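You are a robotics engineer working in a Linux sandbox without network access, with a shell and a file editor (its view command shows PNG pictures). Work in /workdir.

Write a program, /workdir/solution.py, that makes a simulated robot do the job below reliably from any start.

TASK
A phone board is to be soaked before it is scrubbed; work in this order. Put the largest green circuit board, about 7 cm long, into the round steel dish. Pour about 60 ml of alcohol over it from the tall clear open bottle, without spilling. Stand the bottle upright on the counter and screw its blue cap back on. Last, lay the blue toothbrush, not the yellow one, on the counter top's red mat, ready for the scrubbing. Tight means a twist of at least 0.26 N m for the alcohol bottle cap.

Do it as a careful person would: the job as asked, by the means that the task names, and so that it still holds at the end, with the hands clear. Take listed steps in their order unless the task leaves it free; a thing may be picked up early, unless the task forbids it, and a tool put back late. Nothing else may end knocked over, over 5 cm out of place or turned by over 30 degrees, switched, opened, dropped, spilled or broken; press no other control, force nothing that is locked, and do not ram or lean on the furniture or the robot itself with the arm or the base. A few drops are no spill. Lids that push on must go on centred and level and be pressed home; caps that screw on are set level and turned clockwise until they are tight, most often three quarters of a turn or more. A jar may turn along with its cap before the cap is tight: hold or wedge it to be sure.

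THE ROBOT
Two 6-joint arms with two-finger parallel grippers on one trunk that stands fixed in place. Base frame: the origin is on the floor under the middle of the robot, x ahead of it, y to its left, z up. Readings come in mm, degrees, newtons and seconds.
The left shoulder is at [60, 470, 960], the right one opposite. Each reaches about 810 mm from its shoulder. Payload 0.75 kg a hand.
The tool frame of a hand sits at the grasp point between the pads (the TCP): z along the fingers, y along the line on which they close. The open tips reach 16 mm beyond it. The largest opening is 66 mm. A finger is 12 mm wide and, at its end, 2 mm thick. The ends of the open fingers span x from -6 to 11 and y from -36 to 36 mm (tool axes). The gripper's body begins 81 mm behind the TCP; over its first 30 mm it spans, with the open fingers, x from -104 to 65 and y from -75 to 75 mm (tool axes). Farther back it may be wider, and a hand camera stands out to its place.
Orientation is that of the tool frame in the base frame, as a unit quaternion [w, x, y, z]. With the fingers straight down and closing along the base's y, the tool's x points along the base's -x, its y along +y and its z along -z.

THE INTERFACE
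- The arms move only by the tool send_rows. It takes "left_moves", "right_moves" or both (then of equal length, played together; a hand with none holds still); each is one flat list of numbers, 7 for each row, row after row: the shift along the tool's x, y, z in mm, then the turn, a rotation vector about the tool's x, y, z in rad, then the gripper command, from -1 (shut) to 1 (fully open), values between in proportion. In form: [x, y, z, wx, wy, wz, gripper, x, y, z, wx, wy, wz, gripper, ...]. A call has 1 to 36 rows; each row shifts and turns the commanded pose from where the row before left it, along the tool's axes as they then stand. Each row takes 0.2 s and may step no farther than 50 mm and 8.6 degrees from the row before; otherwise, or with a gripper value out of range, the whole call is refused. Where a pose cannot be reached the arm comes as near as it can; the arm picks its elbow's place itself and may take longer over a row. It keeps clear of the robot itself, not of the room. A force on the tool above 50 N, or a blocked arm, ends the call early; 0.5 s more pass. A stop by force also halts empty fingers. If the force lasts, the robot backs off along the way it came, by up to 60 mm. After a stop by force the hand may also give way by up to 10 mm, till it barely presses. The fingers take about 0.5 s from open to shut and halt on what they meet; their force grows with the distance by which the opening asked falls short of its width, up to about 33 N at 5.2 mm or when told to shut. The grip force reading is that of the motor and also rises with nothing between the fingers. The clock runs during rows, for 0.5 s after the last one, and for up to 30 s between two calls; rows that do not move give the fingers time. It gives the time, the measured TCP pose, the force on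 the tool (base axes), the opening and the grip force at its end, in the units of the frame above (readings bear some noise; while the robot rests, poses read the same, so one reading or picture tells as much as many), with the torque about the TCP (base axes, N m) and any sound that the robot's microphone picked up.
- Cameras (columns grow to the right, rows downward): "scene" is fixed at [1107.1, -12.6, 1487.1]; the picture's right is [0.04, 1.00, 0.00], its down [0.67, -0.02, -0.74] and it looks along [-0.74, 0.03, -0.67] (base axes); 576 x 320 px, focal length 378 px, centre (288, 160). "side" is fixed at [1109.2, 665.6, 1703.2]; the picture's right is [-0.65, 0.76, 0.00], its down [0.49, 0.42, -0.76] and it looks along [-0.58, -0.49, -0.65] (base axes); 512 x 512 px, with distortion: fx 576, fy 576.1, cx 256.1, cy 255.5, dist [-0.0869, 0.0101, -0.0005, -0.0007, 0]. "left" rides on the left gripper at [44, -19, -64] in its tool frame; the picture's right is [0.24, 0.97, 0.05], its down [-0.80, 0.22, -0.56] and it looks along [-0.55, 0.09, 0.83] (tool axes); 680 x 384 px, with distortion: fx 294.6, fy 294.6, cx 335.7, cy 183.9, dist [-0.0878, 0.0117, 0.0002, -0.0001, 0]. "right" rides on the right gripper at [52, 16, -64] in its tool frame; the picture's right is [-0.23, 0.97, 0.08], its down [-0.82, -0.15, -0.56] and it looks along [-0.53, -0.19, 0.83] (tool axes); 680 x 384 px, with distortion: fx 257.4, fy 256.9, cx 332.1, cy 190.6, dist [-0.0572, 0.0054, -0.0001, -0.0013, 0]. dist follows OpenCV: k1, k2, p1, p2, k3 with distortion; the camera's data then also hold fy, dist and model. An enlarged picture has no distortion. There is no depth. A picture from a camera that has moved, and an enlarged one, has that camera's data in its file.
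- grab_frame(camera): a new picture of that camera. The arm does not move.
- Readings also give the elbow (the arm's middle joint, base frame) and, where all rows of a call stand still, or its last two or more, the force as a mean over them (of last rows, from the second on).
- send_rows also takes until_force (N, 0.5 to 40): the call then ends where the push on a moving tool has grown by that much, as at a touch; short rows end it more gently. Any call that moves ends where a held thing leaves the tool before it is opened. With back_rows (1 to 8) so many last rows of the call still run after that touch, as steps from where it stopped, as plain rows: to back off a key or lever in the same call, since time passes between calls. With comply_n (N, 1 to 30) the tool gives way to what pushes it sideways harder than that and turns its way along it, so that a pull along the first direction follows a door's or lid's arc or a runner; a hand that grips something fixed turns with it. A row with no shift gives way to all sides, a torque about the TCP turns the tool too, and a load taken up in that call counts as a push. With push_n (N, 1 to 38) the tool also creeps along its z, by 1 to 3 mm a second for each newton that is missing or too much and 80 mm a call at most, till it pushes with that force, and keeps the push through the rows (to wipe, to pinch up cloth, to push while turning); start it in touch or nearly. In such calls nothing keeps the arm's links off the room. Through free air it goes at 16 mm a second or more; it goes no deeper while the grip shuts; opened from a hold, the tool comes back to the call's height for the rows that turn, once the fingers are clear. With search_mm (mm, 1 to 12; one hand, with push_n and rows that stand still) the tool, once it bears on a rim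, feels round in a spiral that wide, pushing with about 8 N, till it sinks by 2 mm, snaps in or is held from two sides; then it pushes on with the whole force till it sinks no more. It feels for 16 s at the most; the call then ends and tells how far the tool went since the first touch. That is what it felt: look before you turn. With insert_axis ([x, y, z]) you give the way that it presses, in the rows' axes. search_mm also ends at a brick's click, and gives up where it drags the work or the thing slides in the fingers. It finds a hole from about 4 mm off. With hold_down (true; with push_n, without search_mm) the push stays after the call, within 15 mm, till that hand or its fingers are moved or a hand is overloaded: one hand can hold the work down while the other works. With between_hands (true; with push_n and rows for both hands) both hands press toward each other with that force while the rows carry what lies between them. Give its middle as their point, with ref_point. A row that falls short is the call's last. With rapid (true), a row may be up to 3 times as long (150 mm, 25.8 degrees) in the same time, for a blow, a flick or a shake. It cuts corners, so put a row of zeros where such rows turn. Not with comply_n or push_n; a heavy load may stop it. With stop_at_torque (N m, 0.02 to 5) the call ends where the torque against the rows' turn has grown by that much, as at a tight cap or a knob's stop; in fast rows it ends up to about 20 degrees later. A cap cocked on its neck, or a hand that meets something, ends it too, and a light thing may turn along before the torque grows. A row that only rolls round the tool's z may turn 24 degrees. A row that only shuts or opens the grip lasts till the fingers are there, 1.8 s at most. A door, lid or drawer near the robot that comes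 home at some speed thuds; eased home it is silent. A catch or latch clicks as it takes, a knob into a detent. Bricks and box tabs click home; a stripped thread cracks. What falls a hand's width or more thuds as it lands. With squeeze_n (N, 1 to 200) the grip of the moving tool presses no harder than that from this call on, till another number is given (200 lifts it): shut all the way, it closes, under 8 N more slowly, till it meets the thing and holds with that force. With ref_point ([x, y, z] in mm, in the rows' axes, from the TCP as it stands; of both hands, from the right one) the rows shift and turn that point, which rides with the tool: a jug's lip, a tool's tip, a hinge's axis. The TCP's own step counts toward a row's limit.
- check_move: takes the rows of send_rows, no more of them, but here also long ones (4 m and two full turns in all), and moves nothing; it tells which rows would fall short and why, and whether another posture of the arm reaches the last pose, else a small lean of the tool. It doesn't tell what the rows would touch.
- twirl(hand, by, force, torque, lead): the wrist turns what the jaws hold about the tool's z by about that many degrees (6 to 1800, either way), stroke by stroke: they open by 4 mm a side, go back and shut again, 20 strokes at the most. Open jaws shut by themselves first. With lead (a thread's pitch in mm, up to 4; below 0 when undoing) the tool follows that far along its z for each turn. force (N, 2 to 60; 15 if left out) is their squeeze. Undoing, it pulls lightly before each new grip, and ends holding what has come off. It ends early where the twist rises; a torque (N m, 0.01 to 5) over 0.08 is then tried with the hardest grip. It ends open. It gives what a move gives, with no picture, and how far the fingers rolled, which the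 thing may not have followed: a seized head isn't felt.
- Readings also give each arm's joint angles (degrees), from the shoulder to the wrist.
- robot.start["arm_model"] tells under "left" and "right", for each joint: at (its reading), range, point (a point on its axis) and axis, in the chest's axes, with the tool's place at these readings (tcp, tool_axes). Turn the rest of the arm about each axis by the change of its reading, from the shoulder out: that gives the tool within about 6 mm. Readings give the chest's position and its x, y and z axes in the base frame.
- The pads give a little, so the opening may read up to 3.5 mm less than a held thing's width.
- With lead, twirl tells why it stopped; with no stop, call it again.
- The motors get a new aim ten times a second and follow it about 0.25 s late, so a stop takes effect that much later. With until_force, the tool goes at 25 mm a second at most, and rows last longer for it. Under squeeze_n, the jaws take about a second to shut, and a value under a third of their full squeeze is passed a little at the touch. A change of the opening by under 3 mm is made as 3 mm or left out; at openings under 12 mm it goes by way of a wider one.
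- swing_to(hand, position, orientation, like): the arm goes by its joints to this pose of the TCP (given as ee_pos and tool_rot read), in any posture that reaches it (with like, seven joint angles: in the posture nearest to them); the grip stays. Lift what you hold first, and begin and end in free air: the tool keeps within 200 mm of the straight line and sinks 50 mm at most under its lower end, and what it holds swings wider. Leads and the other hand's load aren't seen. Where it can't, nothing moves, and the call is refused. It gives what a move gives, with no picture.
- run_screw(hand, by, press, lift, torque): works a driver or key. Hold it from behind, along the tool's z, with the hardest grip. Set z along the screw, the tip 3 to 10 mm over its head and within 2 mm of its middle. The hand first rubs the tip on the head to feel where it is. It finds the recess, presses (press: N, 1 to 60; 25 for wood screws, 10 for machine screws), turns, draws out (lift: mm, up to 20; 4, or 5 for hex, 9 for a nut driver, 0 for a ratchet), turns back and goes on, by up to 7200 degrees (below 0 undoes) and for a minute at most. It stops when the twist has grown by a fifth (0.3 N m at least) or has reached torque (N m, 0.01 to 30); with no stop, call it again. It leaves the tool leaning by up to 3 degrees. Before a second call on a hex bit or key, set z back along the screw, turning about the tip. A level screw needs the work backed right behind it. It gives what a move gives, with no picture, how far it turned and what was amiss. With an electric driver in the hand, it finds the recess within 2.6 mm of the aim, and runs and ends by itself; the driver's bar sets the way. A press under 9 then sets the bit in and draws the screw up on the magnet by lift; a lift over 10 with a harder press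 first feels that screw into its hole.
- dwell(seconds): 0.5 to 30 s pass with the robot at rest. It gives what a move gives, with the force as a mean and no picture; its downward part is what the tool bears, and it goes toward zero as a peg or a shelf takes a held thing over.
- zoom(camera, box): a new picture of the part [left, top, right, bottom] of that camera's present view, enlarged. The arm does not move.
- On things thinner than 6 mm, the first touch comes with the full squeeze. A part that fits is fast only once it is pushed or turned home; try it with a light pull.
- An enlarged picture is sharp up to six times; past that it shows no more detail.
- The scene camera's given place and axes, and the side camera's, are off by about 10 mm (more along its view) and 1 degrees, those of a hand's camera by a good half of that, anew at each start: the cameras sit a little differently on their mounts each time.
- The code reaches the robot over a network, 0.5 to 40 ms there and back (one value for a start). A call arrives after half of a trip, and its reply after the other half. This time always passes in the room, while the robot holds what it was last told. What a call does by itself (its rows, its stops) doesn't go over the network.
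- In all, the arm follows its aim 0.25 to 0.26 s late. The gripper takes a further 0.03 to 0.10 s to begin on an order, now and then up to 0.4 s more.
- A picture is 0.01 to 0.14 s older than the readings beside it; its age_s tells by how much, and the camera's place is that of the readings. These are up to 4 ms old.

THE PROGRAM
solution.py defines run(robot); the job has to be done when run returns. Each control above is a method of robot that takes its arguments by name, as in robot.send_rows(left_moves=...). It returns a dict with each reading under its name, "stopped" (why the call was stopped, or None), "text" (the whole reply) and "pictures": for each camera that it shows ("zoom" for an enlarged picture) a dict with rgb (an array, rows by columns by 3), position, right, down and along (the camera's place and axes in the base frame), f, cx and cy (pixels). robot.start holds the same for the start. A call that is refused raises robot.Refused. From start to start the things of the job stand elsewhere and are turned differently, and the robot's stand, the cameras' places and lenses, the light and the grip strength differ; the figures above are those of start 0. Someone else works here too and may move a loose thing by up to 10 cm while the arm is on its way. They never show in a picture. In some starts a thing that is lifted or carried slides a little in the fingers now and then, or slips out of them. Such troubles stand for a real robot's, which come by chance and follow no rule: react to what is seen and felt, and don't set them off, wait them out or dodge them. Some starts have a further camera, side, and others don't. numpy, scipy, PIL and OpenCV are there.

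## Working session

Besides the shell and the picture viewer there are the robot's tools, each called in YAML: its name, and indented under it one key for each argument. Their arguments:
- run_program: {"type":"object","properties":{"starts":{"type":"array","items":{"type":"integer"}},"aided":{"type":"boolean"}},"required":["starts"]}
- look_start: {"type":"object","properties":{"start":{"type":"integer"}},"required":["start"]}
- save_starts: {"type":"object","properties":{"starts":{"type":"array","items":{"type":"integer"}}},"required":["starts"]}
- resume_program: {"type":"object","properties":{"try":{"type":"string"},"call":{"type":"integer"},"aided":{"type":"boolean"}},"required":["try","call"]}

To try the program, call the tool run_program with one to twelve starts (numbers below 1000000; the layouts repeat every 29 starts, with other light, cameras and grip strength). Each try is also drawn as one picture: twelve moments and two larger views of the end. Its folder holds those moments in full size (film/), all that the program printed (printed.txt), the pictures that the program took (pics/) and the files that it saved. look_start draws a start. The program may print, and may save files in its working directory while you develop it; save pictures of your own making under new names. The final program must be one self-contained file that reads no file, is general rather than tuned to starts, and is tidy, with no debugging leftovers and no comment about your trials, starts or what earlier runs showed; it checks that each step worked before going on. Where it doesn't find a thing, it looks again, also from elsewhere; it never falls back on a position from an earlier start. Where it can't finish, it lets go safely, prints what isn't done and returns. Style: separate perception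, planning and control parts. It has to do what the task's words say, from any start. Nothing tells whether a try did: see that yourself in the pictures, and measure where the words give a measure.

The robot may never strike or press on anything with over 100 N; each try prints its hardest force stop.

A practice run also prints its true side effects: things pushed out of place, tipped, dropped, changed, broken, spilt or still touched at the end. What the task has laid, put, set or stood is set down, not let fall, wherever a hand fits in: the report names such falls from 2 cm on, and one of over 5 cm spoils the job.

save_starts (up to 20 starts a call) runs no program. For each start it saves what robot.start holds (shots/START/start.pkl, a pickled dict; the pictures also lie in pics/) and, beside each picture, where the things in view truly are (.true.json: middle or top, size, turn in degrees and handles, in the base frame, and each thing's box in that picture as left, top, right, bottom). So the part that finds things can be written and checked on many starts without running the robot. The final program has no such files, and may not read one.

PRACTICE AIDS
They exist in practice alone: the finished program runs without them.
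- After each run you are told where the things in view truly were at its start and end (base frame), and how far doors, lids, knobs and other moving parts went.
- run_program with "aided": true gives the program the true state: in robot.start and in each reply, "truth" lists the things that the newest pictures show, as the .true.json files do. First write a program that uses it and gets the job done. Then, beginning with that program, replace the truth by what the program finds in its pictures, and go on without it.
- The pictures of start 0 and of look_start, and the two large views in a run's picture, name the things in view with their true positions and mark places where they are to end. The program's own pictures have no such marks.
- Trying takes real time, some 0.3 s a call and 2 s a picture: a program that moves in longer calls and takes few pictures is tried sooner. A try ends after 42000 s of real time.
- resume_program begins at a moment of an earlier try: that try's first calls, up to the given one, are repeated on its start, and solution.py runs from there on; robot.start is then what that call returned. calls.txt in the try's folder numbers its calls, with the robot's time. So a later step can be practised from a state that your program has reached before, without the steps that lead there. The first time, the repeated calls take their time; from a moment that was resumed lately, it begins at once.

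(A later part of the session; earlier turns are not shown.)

```bash
cd /workdir && wc -l src/*.py && cat src/10_base.py src/20_view.py
```

```text
   242 src/10_base.py
   207 src/20_view.py
   367 src/30_detect.py
    58 src/40_level.py
   510 src/50_plan.py
   291 src/60_control.py
   547 src/70_job.py
  2222 total
"""Soak a phone board: board into the dish, alcohol over it, cap on, brush on the mat.

The file has five parts: arm models, perception, planning, control and the job itself.
Lengths are in mm, angles in degrees and poses are 4 x 4 matrices in the base frame.
"""
import itertools
from contextlib import suppress
from dataclasses import dataclass, field, replace
from functools import cached_property, lru_cache

import cv2
import numpy as np
from scipy import ndimage, sparse
from scipy.optimize import brentq, least_squares
from scipy.sparse.csgraph import connected_components
from scipy.spatial import cKDTree
from scipy.spatial.transform import Rotation

HANDS = ("left", "right")
UP = np.array([0.0, 0.0, 1.0])


class Trouble(Exception):
    """A step went wrong and may be tried again."""


# ======================================================================================
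# Geometry and arm models
# ======================================================================================

def rot(axis, degrees):
    """Rotation about the x, y or z axis."""
    c, s = np.cos(np.radians(degrees)), np.sin(np.radians(degrees))
    if axis == "x":
        return np.array([[1, 0, 0], [0, c, -s], [0, s, c]])
    if axis == "y":
        return np.array([[c, 0, s], [0, 1, 0], [-s, 0, c]])
    return np.array([[c, -s, 0], [s, c, 0], [0, 0, 1]])


def from_rotvec(degrees):
    return cv2.Rodrigues(np.radians(np.asarray(degrees, float)))[0]


def to_rotvec(matrix):
    return Rotation.from_matrix(matrix).as_rotvec(degrees=True)


def pose(turn=None, place=(0, 0, 0)):
    result = np.eye(4)
    if turn is not None:
        result[:3, :3] = turn
    result[:3, 3] = place
    return result


def inverse(frame):
    return pose(frame[:3, :3].T, -frame[:3, :3].T @ frame[:3, 3])


def apply(frame, points):
    return np.asarray(points, float) @ frame[:3, :3].T + frame[:3, 3]


def shifted(frame, shift):
    return pose(frame[:3, :3], frame[:3, 3] + shift)


def norm(vectors):
    return np.linalg.norm(vectors, axis=-1)


def unit(vectors):
    return vectors / np.maximum(norm(vectors), 1e-9)[..., None]


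def heading(vector):
    return np.degrees(np.arctan2(vector[1], vector[0]))


def wrap(degrees):
    return (degrees + 180) % 360 - 180


def apart(a, b):
    """Distance and angle between two poses."""
    return norm(a[:3, 3] - b[:3, 3]), norm(to_rotvec(a[:3, :3] @ b[:3, :3].T))


def lean_of(frame):
    """How far a frame's z is from upright."""
    return np.degrees(np.arccos(np.clip(frame[2, 2], -1, 1)))


def levelled(frame, z):
    """A frame set upright, the shortest way, at a height."""
    turn = from_rotvec(lean_of(frame) * unit(np.cross(frame[:3, 2], UP)))
    return pose(turn @ frame[:3, :3], [*frame[:2, 3], z])


def between(a, b, mm, degrees):
    """Evenly spaced poses after a, up to and including b."""
    distance, angle = apart(a, b)
    count = int(max(distance / mm, angle / degrees)) + 1
    turn = to_rotvec(b[:3, :3] @ a[:3, :3].T)
    return [pose(from_rotvec(turn * f) @ a[:3, :3], a[:3, 3] + f * (b[:3, 3] - a[:3, 3]))
            for f in np.arange(1, count + 1) / count]


class ArmModel:
    """Kinematics of one arm. With errors of zero it gives the pose as the motors read it.

    The errors are: joint offsets (6), joint sag per N m (4), the camera's shift and turn
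    on its bracket (6), the shoulder's shift (3) and tilt (2), and link lengths (2).
    """

    ERROR_SIZES = np.r_[1, 0.6, 0.6, 3, 3, 3, 0.04, 0.12, 0.15, 0.15, 4, 4, 7, 0.4, 0.4, 0.4,
                        1.5, 1.5, 1.5, 0.1, 0.1, 0.7, 0.7]
    MOVING = [0, 1, 3, 4, 5, 6]
    TOOL_AXES = rot("y", 90)

    def __init__(self, start, hand, errors=None):
        model = start["arm_model"][hand]
        points = np.array(model["point"])[self.MOVING]
        upper = points[2] - points[1]
        errors = np.zeros(len(self.ERROR_SIZES)) if errors is None else errors
        self.mirror = np.sign(model["axis"][0][2])
        self.limits = np.array(model["range"])[self.MOVING]
        self.crank = np.degrees(np.arccos(unit(upper)[2])) - model["at"][1]
        self.upper = norm(upper) + errors[21]
        self.fore = norm(points[4] - points[2]) + errors[22]
        self.hand = norm(model["tcp"] - points[4])
        self.shoulder = points[1] + np.round(start["chest position"]) + errors[16:19]
        self.tilt = from_rotvec([*errors[19:21], 0])
        self.offset = errors[:6]
        self.sag = np.r_[0, errors[6:10], 0]
        tool = pose(Rotation.from_matrix(np.transpose(model["tool_axes"])).as_matrix(),
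                    model["tcp"] + np.round(start["chest position"]))
        self.mount = (inverse(tool) @ picture_pose(start["pictures"][hand])
                      @ pose(from_rotvec(errors[13:16]), errors[10:13]))

    def torques(self, q, load=0.0):
        """Gravity's torque on each joint in N m, with a load in N at the TCP."""
        upper, fore = np.sin(np.radians([q[1] + self.crank, q[1] + q[2]]))
        wrist = rot("y", q[1] + q[2] - 90) @ rot("x", self.mirror * q[3])
        hand = np.cross(wrist @ rot("y", q[4])[:, 0], -(0.75 + 0.2 * load) * UP)
        elbow = hand[1] + (3.8 + 0.3 * load) * fore
        return np.array([0, elbow + (6.1 + 0.3 * load) * upper, elbow,
                         self.mirror * hand @ wrist[:, 0], hand @ wrist[:, 1], 0])

    def _drift(self, q):
        """How far each joint truly stands from its reading."""
        return self.offset + self.sag * self.torques(q)

    def links(self, q):
        """Elbow, wrist and tool pose at joint readings q."""
        q = q + self._drift(q)
        plane = self.tilt @ rot("z", self.mirror * q[0])
        elbow = self.shoulder + self.upper * plane @ rot("y", q[1] + self.crank)[:, 2]
        fore = plane @ rot("y", q[1] + q[2] - 90)
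        wrist = elbow + self.fore * fore[:, 0]
        turn = (fore @ rot("x", self.mirror * q[3]) @ rot("y", q[4])
                @ rot("x", self.mirror * q[5]) @ self.TOOL_AXES)
        return elbow, wrist, pose(turn, wrist + self.hand * turn[:, 2])

    def tool(self, q):
        return self.links(q)[2]

    def camera(self, q):
        return self.tool(q) @ self.mount

    def postures(self, tool):
        """The joint readings (two wrist postures) that put the tool at this pose."""
        wrist = self.tilt.T @ (tool[:3, 3] - self.hand * tool[:3, 2] - self.shoulder)
        reach = norm(wrist)
        if not 100 < reach < self.upper + self.fore:
            return []
        a, b = self.upper, self.fore
        bend = np.degrees(np.arccos((reach ** 2 - a * a - b * b) / (2 * a * b)))
        lean = np.degrees(np.arccos(wrist[2] / reach)
                          - np.arccos((a * a + reach ** 2 - b * b) / (2 * a * reach)))
        fore = self.tilt @ rot("z", heading(wrist)) @ rot("y", lean + bend - 90)
        rest = fore.T @ tool[:3, :3] @ self.TOOL_AXES.T
        found = []
        for sign in (1, -1):
            roll = heading([-sign * rest[2, 0], sign * rest[1, 0]])
            pitch = sign * np.degrees(np.arccos(np.clip(rest[0, 0], -1, 1)))
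            twist = heading([sign * rest[0, 2], sign * rest[0, 1]])
            q = np.array([self.mirror * heading(wrist), lean - self.crank, bend + self.crank,
                          self.mirror * roll, pitch, self.mirror * twist])
            found.append(q - self._drift(q - self.offset))
        return found

    def slack(self, q):
        """Degrees left to the nearest joint limit; a nearly straight elbow counts as one."""
        return min(np.min(q - self.limits[:, 0]), np.min(self.limits[:, 1] - q), q[2] - 26)

    def solve(self, tool, near):
        """The allowed posture for this pose that is nearest to another, or None."""
        allowed = [q for q in self.postures(tool) if self.slack(q) > 2]
        return min(allowed, key=lambda q: np.abs(q - near).sum(), default=None)


def picture_pose(picture):
    axes = np.transpose([picture["right"], picture["down"], picture["along"]])
    return pose(Rotation.from_matrix(axes).as_matrix(), picture["position"])


def pointing(azimuth, dip, roll=0.0):
    """Tool orientation: fingers toward an azimuth, dipped below level, rolled about z."""
    return rot("z", azimuth) @ rot("y", 90 + dip) @ rot("z", roll)


def circle(radius, z, count=48):
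    angles = np.linspace(0, 2 * np.pi, count, endpoint=False)
    return np.c_[radius * np.cos(angles), radius * np.sin(angles), np.full(count, z)]


def box(xs, ys, zs):
    return np.array(list(itertools.product(xs, ys, zs)), float)


def wire(corners, step):
    """Points along the twelve edges of a box or wedge, at most a step apart."""
    edges = [(corners[i], corners[i | bit]) for i in range(8) for bit in (1, 2, 4) if not i & bit]
    return np.vstack([np.linspace(a, b, int(norm(b - a) / step) + 2) for a, b in edges])


def finger_parts(gap):
    """The two wedge-shaped fingers in the tool frame."""
    wedge = np.vstack([box((-3, 9), (0, 2.5), [16]), box((-22, 22), (5, 26), [-40])])
    return [(wedge + [0, gap / 2, 0]) * [1, side, 1] for side in (1, -1)]


def body_parts(gap, camera):
    """Finger roots, rail, motor, bracket and camera of a hand, as boxes in the tool frame."""
    root = box((-22, 22), (gap / 2 + 5, gap / 2 + 30), (-73, -40))
    return [root, root * [1, -1, 1], box((-28, 28), (-78, 78), (-97, -73)),
            box((-38, 30), (-32, 32), (-200, -97)), box((-106, -35), (-25, 25), (-138, -93)),
            box((-10, 17), (-13, 13), (-26, -2)) + camera]


# ======================================================================================
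# Perception: pictures and self-calibration
# ======================================================================================

class View:
    """A picture with the pose of its camera."""

    def __init__(self, picture, frame, hand=None, q=None, gap=0.0):
        self.rgb = picture["rgb"]
        self.size = np.array(self.rgb.shape[1::-1])
        self.focal = np.array([picture["f"], picture.get("fy", picture["f"])])
        self.centre = np.array([picture["cx"], picture["cy"]]) - 0.5
        self.dist = np.array(picture.get("dist", np.zeros(5)), float)
        self.frame = frame
        self.hand, self.q, self.gap = hand, q, gap
        self.blockers = []

    @property
    def eye(self):
        return self.frame[:3, 3]

    def project(self, points):
        """Pixels of base-frame points; far outside the picture for those out of sight."""
        local = (np.asarray(points, float) - self.eye) @ self.frame[:3, :3]
        depth = np.maximum(local[..., 2], 1e-3)
        x, y = local[..., 0] / depth, local[..., 1] / depth
        k1, k2, p1, p2, k3 = self.dist[:5]
        r2 = np.minimum(x * x + y * y, 6)
        radial = 1 + r2 * (k1 + r2 * (k2 + r2 * k3))
        bent = np.stack([x * radial + 2 * p1 * x * y + p2 * (r2 + 2 * x * x),
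                         y * radial + 2 * p2 * x * y + p1 * (r2 + 2 * y * y)], -1)
        return np.where(r2[..., None] < 6, bent * self.focal + self.centre, -1e4)

    def slopes(self, pixels):
        """Undistorted (x / z, y / z) of pixels."""
        matrix = np.r_[np.c_[np.diag(self.focal), self.centre], [[0, 0, 1]]]
        pixels = np.asarray(pixels, float)
        flat = cv2.undistortPointsIter(pixels.reshape(-1, 1, 2), matrix, self.dist, None, None,
                                       (cv2.TERM_CRITERIA_COUNT, 12, 0))
        return flat.reshape(pixels.shape)

    @cached_property
    def hidden(self):
        """Mask of the pixels that the blockers (hands and what they hold) cover."""
        mask = np.zeros(self.rgb.shape[:2], np.uint8)
        for points in self.blockers:
            pixels = self.project(points)
            pixels = pixels[pixels[:, 0] > -1e4].astype(np.int32)
            if len(pixels) > 2:
                cv2.fillConvexPoly(mask, cv2.convexHull(pixels), 1)
        reach = 2 * int(0.018 * self.focal[0]) + 1
        return cv2.dilate(mask, np.ones((reach, reach), np.uint8)) > 0

    @cached_property
    def white(self):
        """The log colour of the light greys in the picture."""
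        shown = np.log(self.rgb[~self.hidden][::7] + 10.0)
        greys = shown[(np.ptp(shown, axis=1) < 0.35) & (shown.max(1) < np.log(262))]
        greys = greys if len(greys) > 50 else np.full((1, 3), np.log(200))
        light = greys.mean(1)
        return np.median(greys[light > np.percentile(light, 90) - 0.35], axis=0)

    def sample(self, cue, pixels):
        """A cue's values at a grid of pixels; NaN where nothing is seen."""
        return cv2.remap(cue_picture(self, cue), pixels.astype(np.float32), None, cv2.INTER_LINEAR,
                         borderValue=np.nan)


@lru_cache(maxsize=26)
def cue_picture(view, cue):
    """A picture of one quality, free of colour cast and exposure; NaN where hidden."""
    logs = np.log(cv2.GaussianBlur(view.rgb.astype(np.float32), (0, 0), 0.6) + 10)
    r, g, b = cv2.split(logs - view.white.astype(np.float32))
    dark, scale = -(r + g + b) / 3, float(np.sqrt(view.focal[0] / 280))

    def edge():
        slope = np.hypot(*np.gradient(cv2.GaussianBlur(dark, (0, 0), 0.7 * scale)))
        return ramp(slope * scale, 0.015, 0.05)

    def cover():
        return np.max([ramp(dark, 0.3, 0.5), ramp(np.ptp([r, g, b], axis=0), 0.12, 0.2), edge()], 0)

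    picture = {"dark": lambda: dark, "edge": edge, "cover": cover,
               "blueness": lambda: np.minimum(b - r, 2 * (b - g)),
               "blue": lambda: ramp(np.minimum(b - r, 2 * (b - g)), 0.1, 0.4),
               "red": lambda: ramp(r - g - 0.7 * np.maximum(g - b, 0), 0.25, 0.4),
               "circuit": lambda: cover() * ramp(g - np.maximum(r, b), -0.3, -0.15)}[cue]()
    return np.where(view.hidden, np.float32("nan"), picture)


def ramp(values, low, high):
    return np.clip((values - low) / (high - low), 0, 1)


def match_features(views):
    """Features seen in several views, as (view index, feature index, slopes) arrays."""
    sift = cv2.SIFT_create(1500, contrastThreshold=0.012, enable_precise_upscale=True)
    slopes, codes = [], []
    for view in views:
        keys, code = sift.detectAndCompute(cv2.cvtColor(view.rgb, cv2.COLOR_RGB2GRAY), None)
        slopes.append(view.slopes([key.pt for key in keys]) if keys else np.zeros((0, 2)))
        codes.append(np.sqrt(code / code.sum(1, keepdims=True)) if keys else None)
    first = np.cumsum([0] + [len(s) for s in slopes])
    links = [np.zeros((0, 2), int)]
    for i, j in itertools.combinations(range(len(views)), 2):
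        if min(len(slopes[i]), len(slopes[j])) < 15:
            continue
        distance = 2 - 2 * codes[i] @ codes[j].T
        best = distance.argmin(1)
        two = np.partition(distance, 1, axis=1)
        a = np.flatnonzero((two[:, 0] < 0.62 * two[:, 1])
                           & (distance.argmin(0)[best] == np.arange(len(best))))
        b = best[a]
        across = unit(np.cross(views[j].eye - views[i].eye,
                               np.c_[slopes[i][a], np.ones(len(a))] @ views[i].frame[:3, :3].T))
        other = unit(np.c_[slopes[j][b], np.ones(len(b))] @ views[j].frame[:3, :3].T)
        likely = np.abs((across * other).sum(1)) < 0.2
        likely &= norm(slopes[i][a] - slopes[j][b]) > 0.01
        a, b = a[likely], b[likely]
        if len(a) < 15:
            continue
        _, good = cv2.findEssentialMat(slopes[i][a], slopes[j][b], np.eye(3), cv2.USAC_ACCURATE,
                                       0.999, 0.003)
        if good is not None and good.sum() >= 14:
            links.append(np.c_[a + first[i], b + first[j]][good[:, 0] > 0])
    links = np.vstack(links)
    graph = sparse.coo_matrix((np.ones(len(links)), links.T), shape=(first[-1],) * 2)
    track = connected_components(graph, directed=False)[1]
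    owner = np.repeat(np.arange(len(views)), np.diff(first))
    count = np.bincount(track)
    distinct = np.bincount(np.unique(np.c_[track, owner], axis=0)[:, 0])
    keep = ((count >= 2) & (count == distinct))[track]
    return owner[keep], np.unique(track[keep], return_inverse=True)[1], np.vstack(slopes)[keep]


def sum_by(index, values):
    total = np.zeros((index.max() + 1,) + values.shape[1:])
    np.add.at(total, index, values)
    return total


def triangulate(frames, track, slopes):
    """Where the sight lines of each track meet; frames holds one camera pose a sighting."""
    rays = unit(np.einsum("nij,nj->ni", frames[:, :3, :3], np.c_[slopes, np.ones(len(slopes))]))
    across = np.eye(3) - rays[:, :, None] * rays[:, None]
    eyes = frames[:, :3, 3]
    pull = np.einsum("nij,nj->ni", across, eyes) + 1e-4 * (eyes + 500 * rays)
    return np.linalg.solve(sum_by(track, across + 1e-4 * np.eye(3)),
                           sum_by(track, pull)[..., None])[..., 0]


def calibrate(start, views):
    """Find both arms' errors by bundle adjustment of their cameras' pictures.

    Returns the true arm models, the well-fixed feature points and the median miss in pixels.
    """
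    owner, track, slopes = match_features(views)
    if len(owner) < 300:
        raise Trouble("the hand cameras see too little to calibrate the arms")
    sizes = ArmModel.ERROR_SIZES
    side = np.array([HANDS.index(view.hand) for view in views])

    def cameras(errors):
        models = [ArmModel(start, hand, e) for hand, e in zip(HANDS, errors)]
        return np.array([models[s].camera(view.q) for s, view in zip(side, views)])

    errors = np.zeros((2, len(sizes)))
    frames = cameras(errors)
    effect = np.zeros((len(views), 6, 2, len(sizes)))
    for k, step in enumerate(0.01 * np.eye(len(sizes))):
        moved = cameras(errors + step)
        turn = np.radians(to_rotvec(moved[:, :3, :3] @ frames[:, :3, :3].transpose(0, 2, 1)))
        effect[np.arange(len(views)), :, side, k] = 100 * np.c_[(moved - frames)[:, :3, 3], turn]
    effect = effect.reshape(len(views), 6, -1)[owner]
    prior = np.diag(np.tile(sizes ** -2.0, 2))
    focal = np.array([view.focal[0] for view in views])[owner, None]

    for tolerance in np.maximum(30 * 0.72 ** np.arange(22), 0.6):
        if tolerance > 1.5:
            points = triangulate(frames[owner], track, slopes)
        back = frames[owner, :3, :3].transpose(0, 2, 1)
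        sight = points[track] - frames[owner, :3, 3]
        local = np.einsum("nij,nj->ni", back, sight)
        depth = np.maximum(local[:, 2:], 60)
        miss = (local[:, :2] / depth - slopes) * focal
        weight = (local[:, 2] > 60) / (1 + (norm(miss) / tolerance) ** 2) / tolerance ** 2
        by_point = (focal / depth)[..., None] * (
            back[:, :2] - (local[:, :2] / depth)[..., None] * back[:, 2:])
        by_error = np.concatenate([-by_point, np.cross(by_point, sight[:, None])], 2) @ effect
        point_t = weight[:, None, None] * by_point.transpose(0, 2, 1)
        error_t = weight[:, None, None] * by_error.transpose(0, 2, 1)
        spread = np.linalg.inv(sum_by(track, point_t @ by_point) + 1e-6 * np.eye(3))
        pull = sum_by(track, point_t @ miss[..., None])
        mixed = sum_by(track, error_t @ by_point)
        normal = (np.tensordot(error_t, by_error, ([0, 2], [0, 1]))
                  - np.tensordot(mixed @ spread, mixed, ([0, 2], [0, 2])))
        slope = (error_t @ miss[..., None]).sum(0) - (mixed @ spread @ pull).sum(0)
        step = -np.linalg.solve(normal + prior, slope + prior @ errors.reshape(-1, 1))
        errors += step.reshape(2, -1)
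        points -= np.clip(spread @ (pull + mixed.transpose(0, 2, 1) @ step), -60, 60)[..., 0]
        frames = cameras(errors)

    sure = (np.bincount(track, norm(miss) < 1) >= 3) & (np.einsum("nii->n", spread) < 25)
    models = {hand: ArmModel(start, hand, e) for hand, e in zip(HANDS, errors)}
    return models, points[sure], float(np.median(norm(miss)))
```

```bash
cd /workdir && cat src/30_detect.py
```

```text
# ======================================================================================
# Perception: finding the things
# ======================================================================================
# A thing's frame has its origin in the middle of its underside, z up and x along its length.

BOARD_HALF_WIDTH, BOARD_THICKNESS, SHIELD_HEIGHT = 21.2, 0.9, 2.2
# The bright shield frame that stands on the board, as one line.
SHIELD = np.array([(-19.3, -4.5), (-25.3, -3.9), (-24.7, 17.5), (32.3, 15.9), (31.1, -3.9),
                   (5.7, -3.8), (4.8, -15.6), (-20, -15.5), (-19.3, -4.5), (-9.4, -5), (-9, 16.8)])
DISH_RADIUS, DISH_HEIGHT, DISH_FLOOR = 49.0, 42.0, 4.0
CAP_RADIUS, CAP_HEIGHT = 15.0, 16.0
BOTTLE_RADIUS, BOTTLE_HEIGHT, BOTTLE_WALL, NECK_RADIUS = 28.8, 148.0, 0.8, 11.8
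BOTTLE_PROFILE = ([0, 96, 100, 105, 110, 120, 125, 128, 148],
                  [28.8, 28.8, 28.2, 26.3, 23, 16, 12.9, 11.9, 11.8])
LOW_STRIPE, TOP_STRIPE, NECK_RING, RING_RADIUS = (30.9, 35.1), (86.4, 90.5), (130.9, 132.6), 14.4
MAT_THICKNESS = 2.0
BRUSH_PROFILE = ([-92, -85, -68, -55, -30, 0, 60, 80, 92], [2, 6, 6, 3.2, 3.5, 7, 6.5, 4, 1.5])


def band(u, v, *limits):
    """Mask of the rings between successive pairs of radii."""
    return np.searchsorted(limits, np.hypot(u, v), side="right") % 2 == 1


def slab(u, v, half_length, half_width):
    return (np.abs(u) < half_length) & (np.abs(v) < half_width)


def brush_shape(u, v, margin):
    return slab(u, v, 92 + margin, np.interp(u, *BRUSH_PROFILE) + margin)


def board_shape(u, v, margin):
    """The board is a rectangle with two corners of one long side cut out."""
    return (slab(u + 1.5, v, 25 + margin, BOARD_HALF_WIDTH + margin)
            | slab(u - 1.5, v - 8, 32.5 + margin, 13.3 + margin))


def shield_points(step):
    """Points along the board's shield frame, and its direction at each."""
    shares = [np.arange(step / 2, norm(b - a), step) for a, b in zip(SHIELD, SHIELD[1:])]
    ways = np.repeat(unit(np.diff(SHIELD, axis=0)), [len(s) for s in shares], axis=0)
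    starts = np.repeat(SHIELD[:-1], [len(s) for s in shares], axis=0)
    return starts + np.concatenate(shares)[:, None] * ways, ways


def pattern(name, u, v):
    """How a thing looks from above: layers of (height, cue, where it shows, where it doesn't)."""
    if name == "cap":
        return [(CAP_HEIGHT, "blue", band(u, v, 0, 14), band(u, v, 17, 26))]
    if name == "dish":
        return [(DISH_HEIGHT, "edge", band(u, v, 47.5, 50), band(u, v, 42, 45, 53, 56))]
    if name == "bottle":
        return [(np.mean(TOP_STRIPE), "blue", band(u, v, 27.5, 30.5), band(u, v, 19, 23, 35, 39)),
                (np.mean(NECK_RING), "blue", band(u, v, 12, 15), band(u, v, 0, 8, 19, 22))]
    if name == "board":
        return [(2, "circuit", board_shape(u, v, 0), board_shape(u, v, 12) & ~board_shape(u, v, 2))]
    if name == "shield":
        aside = cKDTree(shield_points(0.5)[0]).query(np.stack([u, v], -1), distance_upper_bound=4)[0]
        return [(SHIELD_HEIGHT, "dark", (aside > 1.6) & (aside < 3.2) & board_shape(u, v, -1),
                 aside < 0.7)]
    if name == "brush":
        return [(6, "blue", brush_shape(u, v, -0.5) & (u > -62),
                 brush_shape(u, v, 9) & ~brush_shape(u, v, 1.5))]
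    return [(MAT_THICKNESS, "red", slab(u, v, 108, 52), slab(u, v, 120, 64) & ~slab(u, v, 110, 54))]


def arcs(eye, radius, z, inward, side=0):
    """Edge points of a level circle, each with a step along it and a step to its inner side.

    A side of 1 keeps the part that faces the eye, and -1 the part that faces away.
    """
    outward = circle(1, 0, max(48, int(2 * radius)))
    points = radius * outward + z * UP
    keep = side * ((eye - points) * outward).sum(1) >= 0
    return np.stack([points, np.cross(UP, outward), inward[0] * outward + inward[1] * UP], 1)[keep]


def sides(xs, half_widths, z):
    """Edge points, as from arcs, of the two long sides of a flat thing."""
    return np.array([[[x, side * half, z], [1, 0, 0], [0, -side, 0]]
                     for x, half in zip(xs, half_widths) for side in (1, -1)])


def disc_outline(eye, radius, bottom, top):
    near, far = (bottom, top) if eye[2] > top else (top, bottom)
    return np.vstack([arcs(eye, radius, near, (-1, 0), 1), arcs(eye, radius, far, (-1, 0), -1)])


def outline(name, eye):
    """The edges of a thing as seen from an eye in its frame, and the cue that rises inward."""
    if name == "cap":
        return "blueness", disc_outline(eye, CAP_RADIUS, 0, CAP_HEIGHT - 0.5)
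    if name == "cap top":
        return "blueness", arcs(eye, CAP_RADIUS, CAP_HEIGHT - 0.5, (-1, 0), -1)
    if name == "dish":
        return "dark", arcs(eye, DISH_RADIUS, DISH_HEIGHT, (0, 0))
    if name == "neck":
        return "blueness", disc_outline(eye, RING_RADIUS, *NECK_RING)
    if name == "bottle":
        ring = disc_outline(eye, RING_RADIUS, *NECK_RING)
        if eye[2] < TOP_STRIPE[1]:
            share = (TOP_STRIPE[1] + 2 - eye[2]) / (NECK_RING[0] - eye[2])
            ring = ring[norm((eye + share * (ring[:, 0] - eye))[:, :2]) > BOTTLE_RADIUS]
        return "blueness", np.vstack([
            arcs(eye, BOTTLE_RADIUS, LOW_STRIPE[0], (0, 1), 1),
            arcs(eye, BOTTLE_RADIUS, LOW_STRIPE[1], (0, -1), 1),
            arcs(eye, BOTTLE_RADIUS, TOP_STRIPE[0], (0, 1), 1),
            arcs(eye, BOTTLE_RADIUS, TOP_STRIPE[1], (0, -1), int(eye[2] < TOP_STRIPE[1])), ring])
    if name == "board":
        points, ways = (np.insert(part, 2, z, axis=1)
                        for part, z in zip(shield_points(5), (SHIELD_HEIGHT, 0)))
        frame = [np.stack([points + 0.7 * away, ways, away], 1)
                 for away in (np.cross(UP, ways), np.cross(ways, UP))]
        return "dark", np.vstack([*frame, sides(range(-21, 22, 3), [BOARD_HALF_WIDTH] * 15, 1)])
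    xs = np.arange(-56, 84, 4)
    return "blueness", sides(xs, np.interp(xs, *BRUSH_PROFILE), 5)


def grid(low, high, step):
    """Level grid of (x, y) over a rectangle."""
    return np.stack(np.meshgrid(*(np.arange(a, b, step) for a, b in zip(low, high)),
                                indexing="ij"), -1)


def overhead(views, cue, cells, z):
    """A cue's mean over the views on a level plane, as if seen from above, and where it is seen."""
    points = np.insert(cells.astype(float), 2, z, axis=-1)
    total, count = np.zeros((2, *cells.shape[:2]), np.float32)
    for view in views:
        values = view.sample(cue, view.project(points))
        total += np.nan_to_num(values)
        count += np.isfinite(values)
    return total / np.maximum(count, 1), count > 0


def search(name, views, z, low, high, yaws, step=2.0):
    """Where a thing that stands at height z best matches its pattern: (frame, score)."""
    reach = {"shield": 42, "brush": 104, "mat": 136}.get(name, 60)
    cells = grid(np.subtract(low, reach), np.add(high, reach), step)
    offsets = grid([-reach] * 2, [reach + 1] * 2, step)
    maps = [np.dstack(overhead(views, cue, cells, z + height))
            for height, cue, *_ in pattern(name, *offsets.T)]

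    def mean_under(mask, seen, unseen):
        total, share = cv2.filter2D(seen.astype(np.float32), -1, mask / mask.sum()).T
        return ((total + 0.3 * unseen * (1 - share)) / (0.3 + 0.7 * share)).T

    best = (None, -np.inf)
    inner = np.s_[int(reach / step):-int(reach / step)]
    for yaw in yaws:
        u, v = np.moveaxis(offsets @ rot("z", yaw)[:2, :2], -1, 0)
        score = np.sum([mean_under(on, seen, 0) - mean_under(off, seen, 1)
                        for seen, (*_, on, off) in zip(maps, pattern(name, u, v))], 0)[inner, inner]
        top = np.unravel_index(score.argmax(), score.shape)
        if score[top] > best[1]:
            best = pose(rot("z", yaw), [*cells[inner, inner][top], z]), score[top]
    return best


def trace_edges(name, view, frame, reach):
    """Look for a thing's edges within reach (mm) of where its frame puts them.

    Returns the edge points that were found, their pixels, the edges' normals in the picture
    and the number of points that were in sight.
    """
    cue, edges = outline(name, apply(inverse(frame), view.eye))
    pixels, along, inward = (view.project(apply(frame, edges[:, 0] + 0.1 * step))
                             for step in (0, edges[:, 1], edges[:, 2]))
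    normals = unit((along - pixels) @ [[0, 1], [-1, 0]])
    sense = np.sign(((inward - pixels) * normals).sum(1, keepdims=True))
    blur = max(1.0, view.focal[0] / 600)
    span = max(reach * view.focal[0] / norm(view.eye - frame[:3, 3]), 2 * blur)
    steps = np.linspace(-span, span, 41)
    ahead, behind = (view.sample(cue, pixels[:, None] + (steps + s)[:, None] * normals[:, None])
                     for s in (blur, -blur))
    rise = np.where(sense == 0, np.abs(ahead - behind), sense * (ahead - behind))
    in_sight = np.isfinite(rise).all(1)
    peak = (np.nan_to_num(rise) * (1 - 0.4 * (steps / span) ** 2)).argmax(1)
    around = np.take_along_axis(rise, np.clip(peak[:, None] + [-1, 0, 1], 0, 40), 1)
    found = np.isfinite(around).all(1) & (around[:, 1] > 0.07) & (peak % 40 > 0)
    return (edges[found, 0], (pixels + steps[peak, None] * normals)[found], normals[found],
            np.sum(in_sight | found))


def fit_outline(name, views, frame, doubt, reaches=(4, 2.5, 1.5), axes=np.eye(3)):
    """Move a thing's frame until its edges lie on those in the views.

    doubt tells how far the frame may be off along and about the given axes.
    Returns the new frame and the share of the edge points in sight that bear it out.
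    """
    middle = apply(frame, [0, 0, 75 if name == "bottle" else 0])
    change, start = np.zeros(6), frame

    def moved(change):
        shift, turn = (change * doubt).reshape(2, 3) @ axes.T
        return pose(from_rotvec(turn), middle + shift) @ shifted(start, -middle)

    def misses(change, traces):
        frame = moved(change)
        return np.concatenate([
            ((view.project(apply(frame, points)) - pixels) * normals).sum(1)
            / (0.4 + view.focal[0] * (0.001 + 0.3 / norm(view.eye - middle)))
            for view, (points, pixels, normals, _) in zip(views, traces)] + [change])

    for reach in reaches:
        traces = [trace_edges(name, view, moved(change), reach) for view in views]
        fit = least_squares(misses, change, args=(traces,), loss="cauchy", max_nfev=12)
        change = fit.x
    in_sight = max(sum(trace[3] for trace in traces), 24)
    return moved(change), np.sum(np.abs(fit.fun[:-6]) < 2) / in_sight


LEAST_SCORE = {"board": 0.5, "dish": 0.2, "bottle": 0.35, "cap": 0.5, "brush": 0.45, "mat": 0.5}
WORKSPACE = ((230, -560), (720, 540))


def locate(name, views, counter, near=None, reach=130, height_doubt=0.0):
    """The frame of a thing on the counter, near a place or anywhere; None if it isn't seen."""
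    low, high = WORKSPACE if near is None else (near[:2] - reach, near[:2] + reach)
    yaws = {"board": range(0, 360, 6), "brush": range(0, 360, 3), "mat": range(0, 180, 3)}
    frame, score = search(name, views, counter, low, high, yaws.get(name, [0]))
    support = 1.0
    if name not in ("mat", "board"):
        doubt = [2, 2, height_doubt, 0, 0, 4 * (name == "brush")]
        frame, support = fit_outline(name, views, frame, doubt)
    note("locate", name, len(views), score, support, frame[:3, 3], heading(frame[:3, 0]))
    return frame if score > LEAST_SCORE[name] and support > 0.45 else None


def confirm(name, views, frame):
    """The refined frame of a thing that is still about where it was; otherwise None."""
    found, spare, reaches = frame, np.inf, (7, 3.5, 1.5)
    window = frame[2, 3], frame[:2, 3] - 16, frame[:2, 3] + 16
    if name == "board":
        found, score = search("shield", views, *window, range(0, 360, 3), 1.0)
        spare, reaches = score - 0.2, (2.5, 1.5)
    elif name == "cap":
        found, score = search("cap", views, *window, [heading(frame[:3, 0])])
        spare = score - 0.35
    doubt = [3, 3, 2 * (name in ("board", "bottle")), 0, 0, 4 * (name in ("board", "brush"))]
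    found, support = fit_outline(name, views, found, doubt, reaches)
    note("confirm", name, spare, support, (found - frame)[:3, 3], apart(found, frame)[1], views[-1])
    return found if spare > 0 and support > 0.5 else None


def centre_on_neck(view, bottle):
    """The bottle's frame, moved to where a close view shows its neck ring."""
    found, support = fit_outline("neck", [view], bottle, [3, 3, 0, 0, 0, 0], (7, 3.5, 1.5))
    note("neck", support, (found - bottle)[:3, 3], view)
    return found if support > 0.4 else bottle


def cap_rise(view, cap):
    """How far the neck has pushed the cap up between the fingers; infinite if it is gone."""
    found, support = fit_outline("cap top", [view], cap, [0.5, 0.5, 4, 0, 0, 0], (6, 3, 1.5))
    note("rise", support, (found - cap)[:3, 3], view)
    return found[2, 3] - cap[2, 3] if support > 0.4 else np.inf


def in_fingers(name, views, frame, tool):
    """The frame of the held cap or bottle, which may have slid or swung; None if unsure."""
    guesses, doubt = [(0, 0)], [3, 2, 3, 0, 0, 0]
    if name == "bottle":
        guesses, doubt = itertools.product((0, 7, 14, 21, -7), (0, -8, 8)), [5, 1, 5, 0.7, 6, 0.7]
    fits = []
    for slide, swing in guesses:
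        guess = tool @ pose(rot("y", swing)) @ inverse(tool) @ frame @ pose(None, -slide * UP)
        found, support = fit_outline(name, views, guess, doubt, (6, 3, 1.5), tool[:3, :3])
        fits.append((support - min(0.02 * sum(apart(found, frame)), 0.12), support, found))
    _, support, found = max(fits, key=lambda fit: fit[0])
    note("fingers", name, support, (inverse(tool) @ (found - frame) @ [0, 0, 70 * (name == "bottle"), 1])[:3], to_rotvec(found[:3, :3] @ frame[:3, :3].T) @ tool[:3, :3], views[-1])
    return found if support > 0.55 else None


def disc_share(view, cue, middle, radius):
    """A cue's mean on a level disc, of which a third at least has to be in sight."""
    cells = grid([-radius] * 2, [radius + 1] * 2, 1)
    values, seen = (layer[norm(cells) < radius]
                    for layer in overhead([view], cue, cells + middle[:2], middle[2]))
    note("share", cue, values.sum() / max(seen.sum(), len(seen) / 3), view)
    return values.sum() / max(seen.sum(), len(seen) / 3)


def board_in_dish(view, dish):
    """Whether the dish's smooth floor shows the board's many small parts."""
    return disc_share(view, "edge", apply(dish, DISH_FLOOR * UP), 22) > 0.5


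def cap_on_neck(view, cap):
    """Whether the cap's full blue top shows, not just the neck's blue ring."""
    return disc_share(view, "blue", apply(cap, CAP_HEIGHT * UP), 9) > 0.75


def mat_share(view, brush):
    """How much of the ground in sight round the brush's frame is the mat; NaN if too little shows."""
    cells = grid([-102, -22], [103, 23], 2)
    around = cells[~brush_shape(*np.moveaxis(cells, -1, 0), 9)]
    red = view.sample("red", view.project(apply(brush, np.insert(around, 2, 0, axis=1)))[None])
    note("red", np.nansum(red) / max(np.isfinite(red).sum(), 1), np.isfinite(red).sum())
    return np.nanmean(red) if np.isfinite(red).sum() > 80 else np.nan


def rough_counter_height(points):
    """The counter lies just under the level at which most feature points gather."""
    levels = np.arange(650, 900, 0.5)
    crowd = np.exp(-0.5 * ((points[:, 2:] - levels) / 2.5) ** 2).sum(0)
    return levels[crowd.argmax()] - 4


class Ground:
    """Map of the counter: where it is bare, and where other things stand on it."""

    STEP = 4.0
    LOW, HIGH = np.array([200, -680]), np.array([820, 680])

    def __init__(self, views, counter, things):
        cells = grid(self.LOW, self.HIGH, self.STEP)
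        cover, seen = overhead(views, "cover", cells, counter)
        bare = seen & (cover < 0.4)
        bare |= ~ndimage.binary_opening(~bare, iterations=2, border_value=1)
        labels = ndimage.label(ndimage.binary_opening(bare, iterations=5))[0]
        bare = labels == np.bincount(labels.ravel(), labels.ravel() > 0).argmax()
        others = ~bare & (np.cumsum(bare, 0) > 0)
        for name, frame in things.items():
            u, v = np.moveaxis((cells - frame[:2, 3]) @ frame[:2, :2], -1, 0)
            others &= ~{"mat": slab(u, v, 114, 80), "brush": slab(u, v, 98, 12),
                        "dish": band(u, v, 0, 92), "bottle": band(u, v, 0, 70),
                        "board": band(u, v, 0, 50), "cap": band(u, v, 0, 35)}[name]
        others = ndimage.binary_opening(others, iterations=3)
        top = cv2.fillConvexPoly(np.zeros(bare.shape, np.uint8),
                                 cv2.convexHull(cv2.findNonZero(bare.astype(np.uint8))), 1) > 0
        u, v = np.moveaxis((cells - things["mat"][:2, 3]) @ things["mat"][:2, :2], -1, 0)
        depth = ndimage.distance_transform_edt
        self.bare_radius = self.STEP * depth(top & ~others & ~slab(u, v, 112, 56))
        self.clutter_distance = self.STEP * (depth(~others) - depth(others))

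    def read(self, layer, points):
        cells = (np.atleast_2d(points)[:, :2] - self.LOW) / self.STEP
        return ndimage.map_coordinates(layer, cells.T, order=1, mode="nearest")


@dataclass
class Scene:
    """What is known of the counter and the things of the job."""

    counter: float = None
    ground: Ground = None
    things: dict = field(default_factory=dict)

    def on_counter(self, name):
        return name in self.things and self.things[name][2, 3] < self.counter + 15


def read_scene(views, points):
    """The counter and the things on it, from calibrated views and their feature points."""
    rough = rough_counter_height(points)
    found = {name: locate(name, views, rough, height_doubt=5) for name in LEAST_SCORE}
    things = {name: frame for name, frame in found.items() if frame is not None}
    if "mat" not in things or len(things) < 4:
        raise Trouble(f"not found: {', '.join(sorted(found.keys() - things.keys()))}")
    counter = np.median([things[name][2, 3] for name in things.keys() - {"mat", "board"}])
    for frame in things.values():
        frame[2, 3] = counter
    return Scene(counter, Ground(views, counter, things), things)
```

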